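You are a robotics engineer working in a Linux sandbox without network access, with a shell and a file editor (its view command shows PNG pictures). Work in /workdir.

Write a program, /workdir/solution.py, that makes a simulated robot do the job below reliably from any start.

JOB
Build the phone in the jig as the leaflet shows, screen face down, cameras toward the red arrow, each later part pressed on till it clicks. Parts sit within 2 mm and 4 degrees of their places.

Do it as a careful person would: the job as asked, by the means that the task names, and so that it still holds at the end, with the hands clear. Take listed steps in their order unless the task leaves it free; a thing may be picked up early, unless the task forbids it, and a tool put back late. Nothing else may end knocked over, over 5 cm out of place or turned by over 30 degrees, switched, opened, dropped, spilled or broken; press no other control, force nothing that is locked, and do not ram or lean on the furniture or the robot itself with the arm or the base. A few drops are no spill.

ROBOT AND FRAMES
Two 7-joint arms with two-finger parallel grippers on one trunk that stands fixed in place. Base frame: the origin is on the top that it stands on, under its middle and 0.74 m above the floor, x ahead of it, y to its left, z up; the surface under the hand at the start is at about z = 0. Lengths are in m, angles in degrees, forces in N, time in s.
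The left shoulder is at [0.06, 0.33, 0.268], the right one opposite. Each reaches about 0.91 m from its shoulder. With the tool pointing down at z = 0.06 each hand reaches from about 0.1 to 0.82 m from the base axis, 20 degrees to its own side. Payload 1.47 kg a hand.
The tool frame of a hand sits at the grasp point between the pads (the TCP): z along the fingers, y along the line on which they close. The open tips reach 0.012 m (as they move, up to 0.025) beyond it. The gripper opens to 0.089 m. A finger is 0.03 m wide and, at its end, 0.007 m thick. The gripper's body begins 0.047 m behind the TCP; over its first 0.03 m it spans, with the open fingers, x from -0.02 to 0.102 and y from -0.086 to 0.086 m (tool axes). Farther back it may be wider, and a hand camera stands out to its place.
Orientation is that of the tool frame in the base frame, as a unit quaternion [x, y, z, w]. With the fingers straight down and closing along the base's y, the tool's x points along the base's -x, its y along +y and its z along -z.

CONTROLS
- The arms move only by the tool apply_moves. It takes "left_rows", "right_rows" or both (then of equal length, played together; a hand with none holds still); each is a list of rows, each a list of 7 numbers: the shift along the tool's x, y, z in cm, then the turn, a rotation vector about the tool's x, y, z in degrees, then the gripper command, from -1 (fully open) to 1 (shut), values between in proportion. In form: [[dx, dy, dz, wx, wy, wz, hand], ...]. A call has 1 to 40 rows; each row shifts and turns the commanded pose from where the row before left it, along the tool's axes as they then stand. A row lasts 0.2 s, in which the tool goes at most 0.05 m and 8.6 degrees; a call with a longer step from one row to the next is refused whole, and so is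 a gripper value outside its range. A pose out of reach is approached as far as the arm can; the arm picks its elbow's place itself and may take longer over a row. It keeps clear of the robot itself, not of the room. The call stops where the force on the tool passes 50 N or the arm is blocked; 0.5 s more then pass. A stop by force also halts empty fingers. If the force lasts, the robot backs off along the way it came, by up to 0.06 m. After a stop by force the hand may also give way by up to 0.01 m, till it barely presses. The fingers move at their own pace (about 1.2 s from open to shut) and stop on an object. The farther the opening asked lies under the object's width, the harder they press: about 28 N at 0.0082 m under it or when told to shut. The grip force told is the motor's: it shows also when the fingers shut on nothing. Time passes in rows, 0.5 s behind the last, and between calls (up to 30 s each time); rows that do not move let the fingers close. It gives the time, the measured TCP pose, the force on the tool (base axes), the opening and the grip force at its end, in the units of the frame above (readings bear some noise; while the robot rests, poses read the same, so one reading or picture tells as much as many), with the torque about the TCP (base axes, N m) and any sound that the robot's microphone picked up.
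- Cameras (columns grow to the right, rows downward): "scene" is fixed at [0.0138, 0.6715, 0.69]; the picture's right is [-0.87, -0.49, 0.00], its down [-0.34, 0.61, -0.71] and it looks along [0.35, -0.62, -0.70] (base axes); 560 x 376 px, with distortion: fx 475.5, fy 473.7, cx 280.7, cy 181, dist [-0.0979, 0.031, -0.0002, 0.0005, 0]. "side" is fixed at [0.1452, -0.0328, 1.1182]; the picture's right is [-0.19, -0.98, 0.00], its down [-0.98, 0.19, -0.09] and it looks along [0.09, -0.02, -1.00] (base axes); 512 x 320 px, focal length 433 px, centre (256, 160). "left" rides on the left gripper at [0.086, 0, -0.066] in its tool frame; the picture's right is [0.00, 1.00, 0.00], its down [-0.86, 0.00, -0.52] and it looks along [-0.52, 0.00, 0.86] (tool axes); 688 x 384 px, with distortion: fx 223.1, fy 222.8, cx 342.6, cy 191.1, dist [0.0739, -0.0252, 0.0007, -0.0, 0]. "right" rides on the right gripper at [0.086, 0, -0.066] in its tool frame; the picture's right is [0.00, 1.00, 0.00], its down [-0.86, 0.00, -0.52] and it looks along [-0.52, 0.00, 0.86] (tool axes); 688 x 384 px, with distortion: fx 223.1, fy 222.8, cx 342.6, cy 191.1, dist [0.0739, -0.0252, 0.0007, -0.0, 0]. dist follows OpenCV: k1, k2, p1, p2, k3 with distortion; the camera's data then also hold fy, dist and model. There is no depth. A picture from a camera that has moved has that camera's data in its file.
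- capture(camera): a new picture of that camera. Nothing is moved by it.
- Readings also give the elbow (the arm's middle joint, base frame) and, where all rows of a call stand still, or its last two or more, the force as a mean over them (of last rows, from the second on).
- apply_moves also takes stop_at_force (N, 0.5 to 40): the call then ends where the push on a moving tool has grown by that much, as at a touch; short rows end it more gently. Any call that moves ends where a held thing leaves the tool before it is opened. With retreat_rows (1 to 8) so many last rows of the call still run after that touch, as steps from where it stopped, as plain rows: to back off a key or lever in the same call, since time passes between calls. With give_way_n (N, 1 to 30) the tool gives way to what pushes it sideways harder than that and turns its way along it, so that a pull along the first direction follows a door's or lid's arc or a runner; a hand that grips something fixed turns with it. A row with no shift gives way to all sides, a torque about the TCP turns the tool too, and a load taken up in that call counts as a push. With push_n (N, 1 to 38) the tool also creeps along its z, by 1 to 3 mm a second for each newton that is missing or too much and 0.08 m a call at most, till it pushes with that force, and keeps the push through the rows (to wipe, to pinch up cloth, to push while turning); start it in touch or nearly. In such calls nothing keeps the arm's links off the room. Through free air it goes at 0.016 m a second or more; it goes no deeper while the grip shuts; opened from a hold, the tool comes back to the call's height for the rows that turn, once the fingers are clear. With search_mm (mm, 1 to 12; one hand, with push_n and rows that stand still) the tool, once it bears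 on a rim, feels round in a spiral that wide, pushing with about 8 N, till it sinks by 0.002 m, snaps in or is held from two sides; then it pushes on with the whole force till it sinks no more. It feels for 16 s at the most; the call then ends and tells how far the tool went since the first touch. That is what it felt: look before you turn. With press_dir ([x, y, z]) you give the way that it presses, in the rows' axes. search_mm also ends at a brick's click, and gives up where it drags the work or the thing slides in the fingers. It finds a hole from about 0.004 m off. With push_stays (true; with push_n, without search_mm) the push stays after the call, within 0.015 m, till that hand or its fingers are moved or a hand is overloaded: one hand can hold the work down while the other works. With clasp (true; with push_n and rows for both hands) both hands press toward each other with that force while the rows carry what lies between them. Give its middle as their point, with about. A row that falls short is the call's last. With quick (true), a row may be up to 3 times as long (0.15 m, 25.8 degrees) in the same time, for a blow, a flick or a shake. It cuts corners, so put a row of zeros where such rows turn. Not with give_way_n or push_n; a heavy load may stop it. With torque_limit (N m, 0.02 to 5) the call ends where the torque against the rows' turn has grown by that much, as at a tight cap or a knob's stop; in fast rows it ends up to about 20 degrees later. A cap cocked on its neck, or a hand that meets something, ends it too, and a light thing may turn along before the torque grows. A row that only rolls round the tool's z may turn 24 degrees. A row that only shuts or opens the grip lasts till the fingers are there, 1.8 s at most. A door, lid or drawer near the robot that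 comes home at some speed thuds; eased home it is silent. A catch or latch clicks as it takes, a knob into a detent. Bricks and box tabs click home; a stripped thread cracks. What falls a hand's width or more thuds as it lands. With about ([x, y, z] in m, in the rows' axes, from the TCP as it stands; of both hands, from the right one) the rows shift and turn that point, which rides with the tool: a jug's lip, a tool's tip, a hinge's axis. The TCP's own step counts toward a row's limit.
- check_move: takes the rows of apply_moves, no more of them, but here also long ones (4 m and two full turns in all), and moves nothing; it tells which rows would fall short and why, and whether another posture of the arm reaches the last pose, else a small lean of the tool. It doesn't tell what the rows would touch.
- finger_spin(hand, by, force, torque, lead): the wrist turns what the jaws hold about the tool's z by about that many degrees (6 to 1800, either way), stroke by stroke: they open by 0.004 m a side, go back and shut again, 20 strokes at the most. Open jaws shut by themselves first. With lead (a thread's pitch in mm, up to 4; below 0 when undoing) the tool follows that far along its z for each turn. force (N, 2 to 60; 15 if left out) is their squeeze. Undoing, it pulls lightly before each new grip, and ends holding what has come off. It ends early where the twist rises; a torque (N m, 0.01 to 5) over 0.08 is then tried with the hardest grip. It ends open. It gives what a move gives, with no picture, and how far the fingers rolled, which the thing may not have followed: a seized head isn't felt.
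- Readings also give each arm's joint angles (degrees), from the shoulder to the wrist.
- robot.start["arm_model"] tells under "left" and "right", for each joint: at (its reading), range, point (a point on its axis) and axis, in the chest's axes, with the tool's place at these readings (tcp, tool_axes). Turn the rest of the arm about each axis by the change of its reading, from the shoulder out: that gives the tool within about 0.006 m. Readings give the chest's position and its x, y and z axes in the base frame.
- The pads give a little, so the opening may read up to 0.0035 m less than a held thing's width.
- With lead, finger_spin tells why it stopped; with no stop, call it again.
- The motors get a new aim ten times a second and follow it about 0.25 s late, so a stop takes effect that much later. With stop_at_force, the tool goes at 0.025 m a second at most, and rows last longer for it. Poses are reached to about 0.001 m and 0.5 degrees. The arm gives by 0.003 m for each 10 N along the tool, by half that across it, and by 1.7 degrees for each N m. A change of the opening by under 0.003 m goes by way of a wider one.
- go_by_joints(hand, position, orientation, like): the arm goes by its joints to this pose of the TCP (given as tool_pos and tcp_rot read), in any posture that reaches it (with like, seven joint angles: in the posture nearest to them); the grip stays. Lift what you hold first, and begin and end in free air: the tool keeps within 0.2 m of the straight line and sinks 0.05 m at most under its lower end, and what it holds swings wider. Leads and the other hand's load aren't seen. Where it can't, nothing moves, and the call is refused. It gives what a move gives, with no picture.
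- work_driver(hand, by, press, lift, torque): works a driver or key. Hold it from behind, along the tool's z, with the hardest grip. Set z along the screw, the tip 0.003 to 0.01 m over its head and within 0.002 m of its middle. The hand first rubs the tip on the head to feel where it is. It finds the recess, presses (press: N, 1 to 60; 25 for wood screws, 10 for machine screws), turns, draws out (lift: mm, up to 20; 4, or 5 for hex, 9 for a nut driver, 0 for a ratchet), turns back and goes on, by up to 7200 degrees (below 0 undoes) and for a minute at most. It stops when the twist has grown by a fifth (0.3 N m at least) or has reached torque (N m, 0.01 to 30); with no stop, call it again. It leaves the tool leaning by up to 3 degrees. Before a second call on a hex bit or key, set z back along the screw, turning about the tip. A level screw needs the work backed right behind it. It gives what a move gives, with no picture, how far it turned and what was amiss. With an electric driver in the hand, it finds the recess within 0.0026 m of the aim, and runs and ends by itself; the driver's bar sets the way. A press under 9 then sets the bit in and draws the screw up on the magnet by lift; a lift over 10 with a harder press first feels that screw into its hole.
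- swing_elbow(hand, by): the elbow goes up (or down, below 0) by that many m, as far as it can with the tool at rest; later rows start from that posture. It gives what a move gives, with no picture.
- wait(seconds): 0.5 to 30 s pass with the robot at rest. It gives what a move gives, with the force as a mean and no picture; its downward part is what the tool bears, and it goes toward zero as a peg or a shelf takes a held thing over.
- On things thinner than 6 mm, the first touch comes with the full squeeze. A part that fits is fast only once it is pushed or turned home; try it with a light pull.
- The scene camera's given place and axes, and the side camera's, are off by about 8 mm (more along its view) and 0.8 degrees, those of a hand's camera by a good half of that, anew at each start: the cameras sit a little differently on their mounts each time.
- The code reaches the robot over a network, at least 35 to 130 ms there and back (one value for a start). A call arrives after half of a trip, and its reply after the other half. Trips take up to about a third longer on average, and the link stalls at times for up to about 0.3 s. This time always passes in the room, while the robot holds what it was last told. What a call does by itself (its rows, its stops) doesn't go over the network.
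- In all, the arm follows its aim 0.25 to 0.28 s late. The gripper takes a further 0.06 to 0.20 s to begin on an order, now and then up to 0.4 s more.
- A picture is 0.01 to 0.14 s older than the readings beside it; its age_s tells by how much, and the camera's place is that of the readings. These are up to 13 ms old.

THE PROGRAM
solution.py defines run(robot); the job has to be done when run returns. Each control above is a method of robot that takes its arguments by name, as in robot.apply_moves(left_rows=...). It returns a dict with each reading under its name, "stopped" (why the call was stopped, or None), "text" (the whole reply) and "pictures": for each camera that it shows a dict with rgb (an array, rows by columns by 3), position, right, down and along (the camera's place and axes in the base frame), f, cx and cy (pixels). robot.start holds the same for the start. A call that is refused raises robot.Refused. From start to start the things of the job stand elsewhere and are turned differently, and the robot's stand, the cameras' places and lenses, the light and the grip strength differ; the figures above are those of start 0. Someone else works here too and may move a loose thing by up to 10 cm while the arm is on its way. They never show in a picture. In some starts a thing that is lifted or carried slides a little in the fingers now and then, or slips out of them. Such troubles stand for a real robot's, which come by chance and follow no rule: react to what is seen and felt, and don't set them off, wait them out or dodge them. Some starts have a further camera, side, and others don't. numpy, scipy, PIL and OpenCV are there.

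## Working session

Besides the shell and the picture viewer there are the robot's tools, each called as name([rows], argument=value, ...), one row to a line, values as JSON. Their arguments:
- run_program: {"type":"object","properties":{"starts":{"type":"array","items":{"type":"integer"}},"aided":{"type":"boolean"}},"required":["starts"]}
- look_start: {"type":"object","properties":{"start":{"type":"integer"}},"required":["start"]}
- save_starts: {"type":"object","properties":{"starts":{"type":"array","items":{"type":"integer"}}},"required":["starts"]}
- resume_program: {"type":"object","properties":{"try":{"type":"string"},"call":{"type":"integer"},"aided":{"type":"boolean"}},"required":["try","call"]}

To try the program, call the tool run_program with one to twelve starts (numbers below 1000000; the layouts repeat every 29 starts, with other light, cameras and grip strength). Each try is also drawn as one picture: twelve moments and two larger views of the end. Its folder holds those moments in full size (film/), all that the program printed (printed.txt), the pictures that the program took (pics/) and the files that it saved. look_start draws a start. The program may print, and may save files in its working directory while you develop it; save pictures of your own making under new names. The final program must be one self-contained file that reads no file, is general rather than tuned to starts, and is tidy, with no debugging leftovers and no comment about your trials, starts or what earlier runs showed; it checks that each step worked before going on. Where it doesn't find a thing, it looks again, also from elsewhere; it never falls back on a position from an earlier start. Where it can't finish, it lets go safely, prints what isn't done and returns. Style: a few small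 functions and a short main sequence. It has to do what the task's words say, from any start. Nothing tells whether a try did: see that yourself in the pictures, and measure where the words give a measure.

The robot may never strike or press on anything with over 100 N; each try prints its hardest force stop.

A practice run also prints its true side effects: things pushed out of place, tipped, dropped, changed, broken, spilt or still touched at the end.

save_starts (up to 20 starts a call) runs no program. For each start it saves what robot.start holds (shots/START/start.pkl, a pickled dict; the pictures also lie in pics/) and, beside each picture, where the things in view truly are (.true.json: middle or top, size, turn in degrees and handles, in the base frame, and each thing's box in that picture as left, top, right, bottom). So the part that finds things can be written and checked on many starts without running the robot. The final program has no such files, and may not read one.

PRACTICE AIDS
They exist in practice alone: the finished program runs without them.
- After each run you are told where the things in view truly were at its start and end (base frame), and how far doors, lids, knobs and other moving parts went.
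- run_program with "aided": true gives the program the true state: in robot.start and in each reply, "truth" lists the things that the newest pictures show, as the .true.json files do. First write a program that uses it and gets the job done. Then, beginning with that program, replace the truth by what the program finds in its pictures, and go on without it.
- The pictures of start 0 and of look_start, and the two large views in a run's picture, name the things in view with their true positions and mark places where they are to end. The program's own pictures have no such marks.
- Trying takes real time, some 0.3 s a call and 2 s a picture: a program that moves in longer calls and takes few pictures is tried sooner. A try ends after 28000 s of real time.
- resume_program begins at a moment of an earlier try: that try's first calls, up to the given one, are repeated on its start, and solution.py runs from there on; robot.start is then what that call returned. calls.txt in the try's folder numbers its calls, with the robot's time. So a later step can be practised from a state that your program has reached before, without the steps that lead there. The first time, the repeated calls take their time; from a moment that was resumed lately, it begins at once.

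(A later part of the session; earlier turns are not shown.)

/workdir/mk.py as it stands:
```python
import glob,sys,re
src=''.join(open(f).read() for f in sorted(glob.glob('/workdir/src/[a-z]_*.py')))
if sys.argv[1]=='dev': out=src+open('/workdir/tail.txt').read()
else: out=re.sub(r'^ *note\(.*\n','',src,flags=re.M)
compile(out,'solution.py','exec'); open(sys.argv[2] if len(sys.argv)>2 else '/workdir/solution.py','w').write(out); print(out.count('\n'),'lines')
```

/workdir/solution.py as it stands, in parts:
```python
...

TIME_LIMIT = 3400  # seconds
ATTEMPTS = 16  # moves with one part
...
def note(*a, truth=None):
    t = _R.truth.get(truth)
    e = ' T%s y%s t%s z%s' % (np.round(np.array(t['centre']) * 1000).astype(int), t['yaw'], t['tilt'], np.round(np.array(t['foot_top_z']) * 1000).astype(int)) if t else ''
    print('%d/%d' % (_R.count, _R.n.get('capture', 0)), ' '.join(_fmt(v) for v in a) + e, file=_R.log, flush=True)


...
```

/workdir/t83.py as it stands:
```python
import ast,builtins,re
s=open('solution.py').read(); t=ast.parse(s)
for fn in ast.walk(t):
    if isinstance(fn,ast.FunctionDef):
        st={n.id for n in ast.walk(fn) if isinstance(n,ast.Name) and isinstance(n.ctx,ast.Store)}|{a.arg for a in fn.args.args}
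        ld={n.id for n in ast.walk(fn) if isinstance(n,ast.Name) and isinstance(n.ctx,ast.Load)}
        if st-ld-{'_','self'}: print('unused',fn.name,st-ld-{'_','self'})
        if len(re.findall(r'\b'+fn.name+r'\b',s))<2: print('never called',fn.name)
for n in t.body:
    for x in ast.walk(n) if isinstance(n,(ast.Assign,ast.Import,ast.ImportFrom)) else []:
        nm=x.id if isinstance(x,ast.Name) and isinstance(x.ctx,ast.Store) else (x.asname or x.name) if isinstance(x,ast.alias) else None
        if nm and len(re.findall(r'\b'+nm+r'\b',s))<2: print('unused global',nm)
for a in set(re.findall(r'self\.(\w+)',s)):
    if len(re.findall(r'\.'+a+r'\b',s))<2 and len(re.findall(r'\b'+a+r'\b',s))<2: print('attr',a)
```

```bash
cd /workdir; d=$(ls -d runs/046*); tail -45 $d/log.txt | cut -c1-160
```

```text
85/23 straightened left 10.51 True
96/26 straightened left 32.25 True
106/28 straightened right -21.17 True
120/32 straightened right -19.74 True
123/33 survey 17 7
129/35 examined phone chassis 2 0.81 [292.7 -24.0 5.3] 20.60 4.77 True
129/35 rims [0.0 2.7 4.4]
131/35 straightened right -9.41 True
133/35 plan phone chassis right 9.46 lean 31 0 0 headings 20.60 45.00 False 0 crowd 0
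136/36 before grip 0.55 0.91 [292.8 -24.1 3.8]
141/36 gripped [0.4 0.7 1.5] 48.30 0.90
142/36 TROUBLE the grip missed
149/38 examined phone chassis 2 0.72 [293.6 -26.7 4.4] 23.04 3.00 True
149/38 rims [0.0 3.5 3.5]
153/38 plan phone chassis left 10.36 lean 62 -97 0 headings -156.96 135.00 False 0 crowd 0
156/39 before grip 0.62 0.84 [293.5 -26.8 2.9]
159/39 gripped [-0.2 -1.3 3.3] 49.00 3.60
160/39 TROUBLE the grip missed
169/41 examined phone chassis 2 0.79 [293.7 -24.8 3.4] 23.63 0.01 True
169/41 rims [0.0 4.5 2.9]
171/41 plan phone chassis right 10.11 lean 45 0 0 headings 23.63 45.00 False 0 crowd 0
174/42 before grip 0.61 0.88 [293.5 -24.8 2.0]
176/42 blocked [-0.6 -0.6 3.8]
176/42 TROUBLE the fingers met something
183/44 examined phone chassis 2 0.73 [293.9 -25.4 2.6] 23.87 3.02 True
183/44 rims [0.0 3.5 3.5]
185/44 plan phone chassis right 21.50 lean 30 0 0 headings -156.13 45.00 False 0 crowd 0
188/45 before grip 0.48 0.84 [293.6 -24.9 1.2]
191/45 blocked [-0.6 -0.1 4.8]
191/45 TROUBLE the fingers met something
194/45 straightened right 1.52 True
200/47 examined phone chassis 2 0.72 [292.8 -25.6 2.7] 23.54 0.01 True
200/47 rims [0.0 3.3 3.1]
204/47 plan phone chassis left 22.72 lean 45 0 0 headings -156.46 -0.00 False 0 crowd 0
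207/48 before grip 0.51 0.76 [292.8 -25.2 1.0]
209/48 blocked [0.6 -0.1 4.9]
209/48 TROUBLE the fingers met something
212/48 straightened left -2.31 True
220/50 examined phone chassis 2 0.79 [293.1 -24.8 2.6] 23.66 0.00 True
220/50 rims [0.0 4.1 4.4]
224/50 plan phone chassis left 26.07 lean 62 -97 0 headings -156.34 135.00 False 0 crowd 0
227/51 before grip 0.72 0.94 [293.1 -24.8 1.4]
229/51 blocked [0.0 -0.5 4.7]
229/51 TROUBLE the fingers met something
230/51 GAVE UP the phone chassis could not be handled
```

```bash
cd /workdir; python mk.py final final_047.py; sed 's/^TIME_LIMIT = 3400/TIME_LIMIT = 2100/' final_047.py > solution.py; diff final_047.py solution.py; grep -c "note(" solution.py; python t83.py; python -c "import solution"
```

```text
1756 lines
1363c1363
< TIME_LIMIT = 3400  # seconds
---
> TIME_LIMIT = 2100  # seconds
0
never called run
never called __post_init__
```

run_program(starts=[222,223,224,225,226,227,228])

```text
start 222: the program ran to its end; ended at 916 s after 1706 calls; force stops 0; side effects: none; picture: runs/047_start222/film.png
truly, at the start (base frame, m): touch screen middle [0.202, -0.083, 0.014], turned -95.0 degrees; phone chassis middle [0.292, -0.09, 0.015], turned -95.0 degrees; headphone socket middle [0.168, 0.347, 0.016], turned -89.0 degrees; selfie camera middle [0.264, 0.286, 0.008], turned 130.0 degrees; port board middle [0.227, 0.232, 0.015], turned -89.0 degrees; loudspeaker middle [0.047, 0.416, 0.002], turned 66.0 degrees; vibration motor middle [0.322, 0.299, 0.008], turned 39.0 degrees; mainboard middle [0.193, -0.199, 0.015], turned -95.0 degrees; wide camera middle [0.44, 0.429, 0.002], turned -127.0 degrees; chip shield middle [0.283, 0.234, 0.015], turned -89.0 degrees; card reader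 middle [0.336, 0.351, 0.015], turned -89.0 degrees; pouch battery middle [0.282, -0.207, 0.016], turned -95.0 degrees; board cover middle [0.033, -0.16, 0.004], turned -113.0 degrees; speaker cover middle [0.079, 0.109, 0.003], turned -169.0 degrees; back shell middle [0.455, -0.259, 0.006], turned -129.0 degrees; camera bezel middle [0.337, 0.293, 0.015], turned -89.0 degrees
truly, at the end (base frame, m): touch screen middle [0.213, 0.08, 0.015], turned -90.0 degrees; phone chassis middle [0.213, 0.08, 0.018], turned -90.0 degrees; headphone socket middle [0.168, 0.347, 0.016], turned -89.0 degrees; earpiece middle [0.042, 0.238, 0.002], turned 70.0 degrees; selfie camera middle [0.196, 0.133, 0.02], turned 89.0 degrees; port board middle [0.227, 0.232, 0.015], turned -89.0 degrees; loudspeaker middle [0.047, 0.416, 0.002], turned 66.0 degrees; vibration motor middle [0.322, 0.299, 0.008], turned 39.0 degrees; mainboard middle [0.193, -0.199, 0.015], turned -95.0 degrees; wide camera middle [0.44, 0.429, 0.002], turned -127.0 degrees; chip shield middle [0.283, 0.234, 0.015], turned -89.0 degrees; card reader middle [0.336, 0.351, 0.015], turned -89.0 degrees; pouch battery middle [0.282, -0.207, 0.016], turned -95.0 degrees; board cover middle [0.033, -0.16, 0.004], turned -113.0 degrees; speaker cover middle [0.079, 0.109, 0.003], turned -169.0 degrees; back shell middle [0.455, -0.259, 0.006], turned -129.0 degrees
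Stopped: the earpiece could not be handled. Not built in: earpiece, headphone socket, port board, vibration motor, loudspeaker, mainboard, zoom camera, wide camera, card reader, chip shield, pouch battery, speaker cover, board cover, back shell, camera bezel

start 223: the program ran to its end; ended at 1411 s after 1007 calls; force stops 0; side effects: none; picture: runs/047_start223/film.png
truly, at the start (base frame, m): touch screen middle [0.185, -0.167, 0.014], turned -79.0 degrees; phone chassis middle [0.273, -0.15, 0.015], turned -79.0 degrees; headphone socket middle [0.232, 0.348, 0.016], turned -86.0 degrees; earpiece middle [0.368, 0.083, 0.002], turned -49.0 degrees; selfie camera middle [0.594, 0.332, 0.002], turned 1.0 degrees; port board middle [0.296, 0.236, 0.015], turned -86.0 degrees; loudspeaker middle [0.197, 0.235, 0.002], turned -85.0 degrees; vibration motor middle [0.351, 0.275, 0.008], turned -1.0 degrees; mainboard middle [0.208, -0.282, 0.015], turned -79.0 degrees; wide camera middle [0.186, 0.086, 0.002], turned -48.0 degrees; zoom camera middle [0.43, 0.09, 0.002], turned -112.0 degrees; chip shield middle [0.352, 0.241, 0.015], turned -86.0 degrees; card reader middle [0.399, 0.36, 0.015], turned -86.0 degrees; pouch battery middle [0.296, -0.265, 0.016], turned -79.0 degrees; board cover middle [0.414, -0.272, 0.007], turned -171.0 degrees; speaker cover middle [0.382, 0.026, 0.003], turned 151.0 degrees
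truly, at the end (base frame, m): touch screen middle [0.263, 0.08, 0.015], turned -90.0 degrees; phone chassis middle [0.263, 0.08, 0.018], turned -90.0 degrees; port board middle [0.263, 0.031, 0.02], turned -90.0 degrees; loudspeaker middle [0.28, 0.032, 0.02], turned -90.0 degrees; mainboard middle [0.263, 0.109, 0.02], turned -90.0 degrees; wide camera middle [0.278, 0.117, 0.023], turned 179.0 degrees; chip shield middle [0.262, 0.109, 0.022], turned 88.0 degrees; card reader middle [0.247, 0.109, 0.022], turned 90.0 degrees; pouch battery middle [0.263, 0.067, 0.021], turned -90.0 degrees; board cover middle [0.263, 0.116, 0.022], turned -91.0 degrees; speaker cover middle [0.263, 0.032, 0.021], turned -90.0 degrees; back shell middle [0.263, 0.08, 0.022], turned -90.0 degrees; camera bezel middle [0.278, 0.109, 0.029], turned -90.0 degrees; battery cover middle [0.263, 0.78, 0.029], turned -90.0 degrees; leaflet middle [0.589, 0.78, 0.133], turned -90.0 degrees

start 224: the program ran to its end; ended at 1663 s after 1133 calls; force stops 0; side effects: none; picture: runs/047_start224/film.png
truly, at the start (base frame, m): touch screen middle [0.211, -0.218, 0.014], turned -90.0 degrees; phone chassis middle [0.301, -0.217, 0.015], turned -90.0 degrees; headphone socket middle [0.247, 0.25, 0.016], turned -92.0 degrees; earpiece middle [0.269, 0.162, 0.008], turned 126.0 degrees; selfie camera middle [0.418, 0.152, 0.008], turned 96.0 degrees; port board middle [0.299, 0.132, 0.015], turned -92.0 degrees; loudspeaker middle [0.265, 0.318, 0.002], turned 99.0 degrees; mainboard middle [0.212, -0.335, 0.015], turned -90.0 degrees; wide camera middle [0.151, 0.206, 0.002], turned -138.0 degrees; zoom camera middle [0.451, 0.049, 0.002], turned -20.0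 degrees; chip shield middle [0.355, 0.13, 0.015], turned -92.0 degrees; card reader middle [0.415, 0.244, 0.015], turned -92.0 degrees; pouch battery middle [0.302, -0.334, 0.016], turned -90.0 degrees; board cover middle [0.409, -0.293, 0.01], turned 152.0 degrees; speaker cover middle [0.354, 0.022, 0.003], turned 14.0 degrees; back shell middle [0.405, -0.089, 0.009], turned -85.0 degrees
truly, at the end (base frame, m): touch screen middle [0.263, -0.049, 0.018], turned -94.0 degrees; phone chassis middle [0.263, -0.049, 0.021], turned -94.0 degrees; headphone socket middle [0.283, 0.003, 0.021], turned -94.0 degrees; earpiece middle [0.267, 0.004, 0.021], turned 85.0 degrees; selfie camera middle [0.25, 0.005, 0.021], turned -4.0 degrees; port board middle [0.259, -0.097, 0.025], turned -94.0 degrees; loudspeaker middle [0.278, -0.068, 0.024], turned -92.0 degrees; vibration motor middle [0.242, -0.096, 0.025], turned -163.0 degrees; mainboard middle [0.212, -0.335, 0.015], turned -90.0 degrees; wide camera middle [0.151, 0.206, 0.002], turned -138.0 degrees; zoom camera middle [0.451, 0.049, 0.002], turned -20.0 degrees; chip shield middle [0.355, 0.13, 0.015], turned -92.0 degrees; card reader middle [0.415, 0.244, 0.015], turned -92.0 degrees; pouch battery middle [0.302, -0.334, 0.016], turned -90.0 degrees; board cover middle [0.409, -0.293, 0.01], turned 152.0 degrees; speaker cover middle [0.354, 0.022, 0.003], turned 14.0 degrees
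Stopped: the loudspeaker could not be handled. Not built in: loudspeaker, mainboard, zoom camera, wide camera, card reader, chip shield, pouch battery, speaker cover, board cover, back shell, camera bezel

start 225: the program ran to its end; ended at 1418 s after 1004 calls; force stops 0; side effects: none; picture: runs/047_start225/film.png
truly, at the start (base frame, m): touch screen middle [0.251, -0.167, 0.014], turned -91.0 degrees; phone chassis middle [0.341, -0.169, 0.015], turned -91.0 degrees; headphone socket middle [0.199, 0.266, 0.016], turned -80.0 degrees; earpiece middle [0.393, 0.161, 0.008], turned 145.0 degrees; selfie camera middle [0.485, 0.393, 0.002], turned -107.0 degrees; port board middle [0.274, 0.161, 0.015], turned -80.0 degrees; loudspeaker middle [0.206, 0.172, 0.008], turned 23.0 degrees; vibration motor middle [0.333, 0.021, 0.016], turned -22.0 degrees; mainboard middle [0.248, -0.284, 0.015], turned -91.0 degrees; wide camera middle [0.438, 0.091, 0.002], turned -128.0 degrees; zoom camera middle [0.134, 0.263, 0.002], turned -159.0 degrees; chip shield middle [0.329, 0.17, 0.015], turned -80.0 degrees; card reader middle [0.365, 0.294, 0.015], turned -80.0 degrees; pouch battery middle [0.338, -0.286, 0.016], turned -91.0 degrees; board cover middle [0.384, -0.412, 0.004], turned 136.0 degrees; speaker cover middle [0.624, 0.307, 0.003], turned -114.0 degrees
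truly, at the end (base frame, m): touch screen middle [0.313, 0.03, 0.015], turned -90.0 degrees; phone chassis middle [0.313, 0.03, 0.018], turned -90.0 degrees; port board middle [0.313, -0.019, 0.02], turned -90.0 degrees; loudspeaker middle [0.33, -0.018, 0.02], turned -90.0 degrees; mainboard middle [0.313, 0.059, 0.02], turned -93.0 degrees; chip shield middle [0.312, 0.059, 0.022], turned -93.0 degrees; card reader middle [0.297, 0.06, 0.022], turned 88.0 degrees; pouch battery middle [0.313, 0.017, 0.021], turned -90.0 degrees; board cover middle [0.313, 0.066, 0.022], turned -90.0 degrees; back shell middle [0.313, 0.03, 0.022], turned -90.0 degrees; camera bezel middle [0.328, 0.059, 0.029], turned 90.0 degrees; battery cover middle [0.313, 0.73, 0.029], turned -90.0 degrees; cracked display middle [0.283, 0.92, 0.014], turned -90.0 degrees; scrap tray middle [0.418, 0.945, 0.012], turned -90.0 degrees

start 226: the program ran to its end; ended at 1578 s after 1084 calls; force stops 0; side effects: none; picture: runs/047_start226/film.png
truly, at the start (base frame, m): touch screen middle [0.234, -0.228, 0.014], turned -88.0 degrees; phone chassis middle [0.324, -0.225, 0.015], turned -88.0 degrees; headphone socket middle [0.223, 0.265, 0.016], turned -90.0 degrees; earpiece middle [0.414, 0.168, 0.008], turned 98.0 degrees; selfie camera middle [0.286, -0.035, 0.016], turned -104.0 degrees; port board middle [0.279, 0.149, 0.015], turned -90.0 degrees; loudspeaker middle [0.465, 0.09, 0.002], turned 123.0 degrees; mainboard middle [0.237, -0.345, 0.015], turned -88.0 degrees; wide camera middle [0.19, 0.077, 0.002], turned 164.0 degrees; zoom camera middle [0.325, 0.088, 0.002], turned 163.0 degrees; chip shield middle [0.335, 0.149, 0.015], turned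 -90.0 degrees; card reader middle [0.391, 0.265, 0.015], turned -90.0 degrees; pouch battery middle [0.327, -0.342, 0.016], turned -88.0 degrees; board cover middle [0.399, -0.128, 0.007], turned -3.0 degrees; speaker cover middle [0.386, 0.099, 0.006], turned -153.0 degrees; back shell middle [0.087, -0.133, 0.006], turned 148.0 degrees
truly, at the end (base frame, m): touch screen middle [0.263, -0.02, 0.015], turned -90.0 degrees; phone chassis middle [0.263, -0.02, 0.018], turned -90.0 degrees; port board middle [0.263, -0.068, 0.02], turned -90.0 degrees; mainboard middle [0.263, 0.01, 0.02], turned -90.0 degrees; chip shield middle [0.261, 0.01, 0.022], turned 90.0 degrees; pouch battery middle [0.263, -0.032, 0.021], turned -90.0 degrees; board cover middle [0.263, 0.016, 0.022], turned -90.0 degrees; speaker cover middle [0.263, -0.067, 0.021], turned -89.0 degrees; back shell middle [0.263, -0.02, 0.022], turned -90.0 degrees; camera bezel middle [0.278, 0.01, 0.029], turned 90.0 degrees; battery cover middle [0.263, 0.68, 0.029], turned -90.0 degrees; cracked display middle [0.233, 0.87, 0.014], turned -90.0 degrees; scrap tray middle [0.368, 0.895, 0.012], turned -90.0 degrees; leaflet middle [0.588, 0.68, 0.133], turned -90.0 degrees

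start 227: the program ran to its end; ended at 1410 s after 1007 calls; force stops 0; side effects: none; picture: runs/047_start227/film.png
truly, at the start (base frame, m): touch screen middle [0.213, -0.07, 0.014], turned -102.0 degrees; phone chassis middle [0.301, -0.09, 0.015], turned -102.0 degrees; headphone socket middle [0.298, 0.472, 0.016], turned -97.0 degrees; earpiece middle [0.217, 0.096, 0.002], turned 68.0 degrees; selfie camera middle [0.334, 0.154, 0.016], turned 10.0 degrees; port board middle [0.34, 0.351, 0.015], turned -97.0 degrees; loudspeaker middle [0.497, 0.359, 0.008], turned -39.0 degrees; vibration motor middle [0.43, 0.398, 0.008], turned 108.0 degrees; mainboard middle [0.188, -0.185, 0.015], turned -102.0 degrees; wide camera middle [0.343, 0.305, 0.002], turned -96.0 degrees; zoom camera middle [0.442, 0.149, 0.002], turned 148.0 degrees; chip shield middle [0.396, 0.344, 0.015], turned -97.0 degrees; card reader middle [0.465, 0.453, 0.015], turned -97.0 degrees; pouch battery middle [0.276, -0.204, 0.016], turned -102.0 degrees; board cover middle [0.59, -0.145, 0.004], turned -34.0 degrees; speaker cover middle [0.114, 0.401, 0.003], turned -103.0 degrees
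truly, at the end (base frame, m): touch screen middle [0.313, 0.13, 0.015], turned -90.0 degrees; phone chassis middle [0.313, 0.13, 0.018], turned -90.0 degrees; mainboard middle [0.313, 0.159, 0.02], turned -90.0 degrees; wide camera middle [0.328, 0.167, 0.023], turned -91.0 degrees; chip shield middle [0.311, 0.159, 0.022], turned 90.0 degrees; pouch battery middle [0.313, 0.117, 0.021], turned -90.0 degrees; back shell middle [0.313, 0.13, 0.022], turned -90.0 degrees; camera bezel middle [0.328, 0.159, 0.029], turned 90.0 degrees

start 228: the program ran to its end; ended at 2193 s after 1464 calls; force stops 0; side effects: cp motor on the floor; picture: runs/047_start228/film.png
truly, at the start (base frame, m): touch screen middle [0.235, -0.184, 0.014], turned -88.0 degrees; phone chassis middle [0.325, -0.181, 0.015], turned -88.0 degrees; headphone socket middle [0.273, 0.315, 0.016], turned -90.0 degrees; earpiece middle [0.44, 0.297, 0.008], turned 101.0 degrees; selfie camera middle [0.437, -0.045, 0.002], turned -46.0 degrees; port board middle [0.329, 0.199, 0.015], turned -90.0 degrees; loudspeaker middle [0.407, 0.139, 0.002], turned 126.0 degrees; vibration motor middle [0.344, 0.38, 0.002], turned 8.0 degrees; mainboard middle [0.239, -0.301, 0.015], turned -88.0 degrees; wide camera middle [0.592, 0.326, 0.002], turned -16.0 degrees; zoom camera middle [0.471, 0.242, 0.008], turned 136.0 degrees; chip shield middle [0.385, 0.199, 0.015], turned -90.0 degrees; card reader middle [0.441, 0.315, 0.015], turned -90.0 degrees; pouch battery middle [0.329, -0.298, 0.016], turned -88.0 degrees; board cover middle [0.455, -0.109, 0.004], turned 39.0 degrees; speaker cover middle [0.485, 0.195, 0.006], turned -105.0 degrees
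truly, at the end (base frame, m): touch screen middle [0.313, 0.03, 0.015], turned -90.0 degrees; phone chassis middle [0.313, 0.03, 0.018], turned -90.0 degrees; port board middle [0.313, -0.018, 0.02], turned -90.0 degrees; loudspeaker middle [0.407, 0.139, 0.002], turned 126.0 degrees; mainboard middle [0.239, -0.301, 0.015], turned -88.0 degrees; wide camera middle [0.592, 0.326, 0.002], turned -16.0 degrees; zoom camera middle [0.471, 0.242, 0.008], turned 136.0 degrees; chip shield middle [0.385, 0.199, 0.015], turned -90.0 degrees; card reader middle [0.441, 0.315, 0.015], turned -90.0 degrees; pouch battery middle [0.329, -0.298, 0.016], turned -88.0 degrees; board cover middle [0.455, -0.109, 0.004], turned 39.0 degrees; speaker cover middle [0.485, 0.195, 0.006], turned -105.0 degrees; back shell middle [0.442, 0.033, 0.006], turned -29.0 degrees; camera bezel middle [0.441, 0.257, 0.015], turned -90.0 degrees
Stopped: the vibration motor was not found. Not built in: vibration motor, loudspeaker, mainboard, zoom camera, wide camera, card reader, chip shield, pouch battery, speaker cover, board cover, back shell, camera bezel
```

```bash
cd /workdir; cp solution.py tested_047.py; cp final_047.py solution.py; diff tested_047.py solution.py; python -c "import solution; print('imports')"
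```

```text
1363c1363
< TIME_LIMIT = 2100  # seconds
---
> TIME_LIMIT = 3400  # seconds
imports
```

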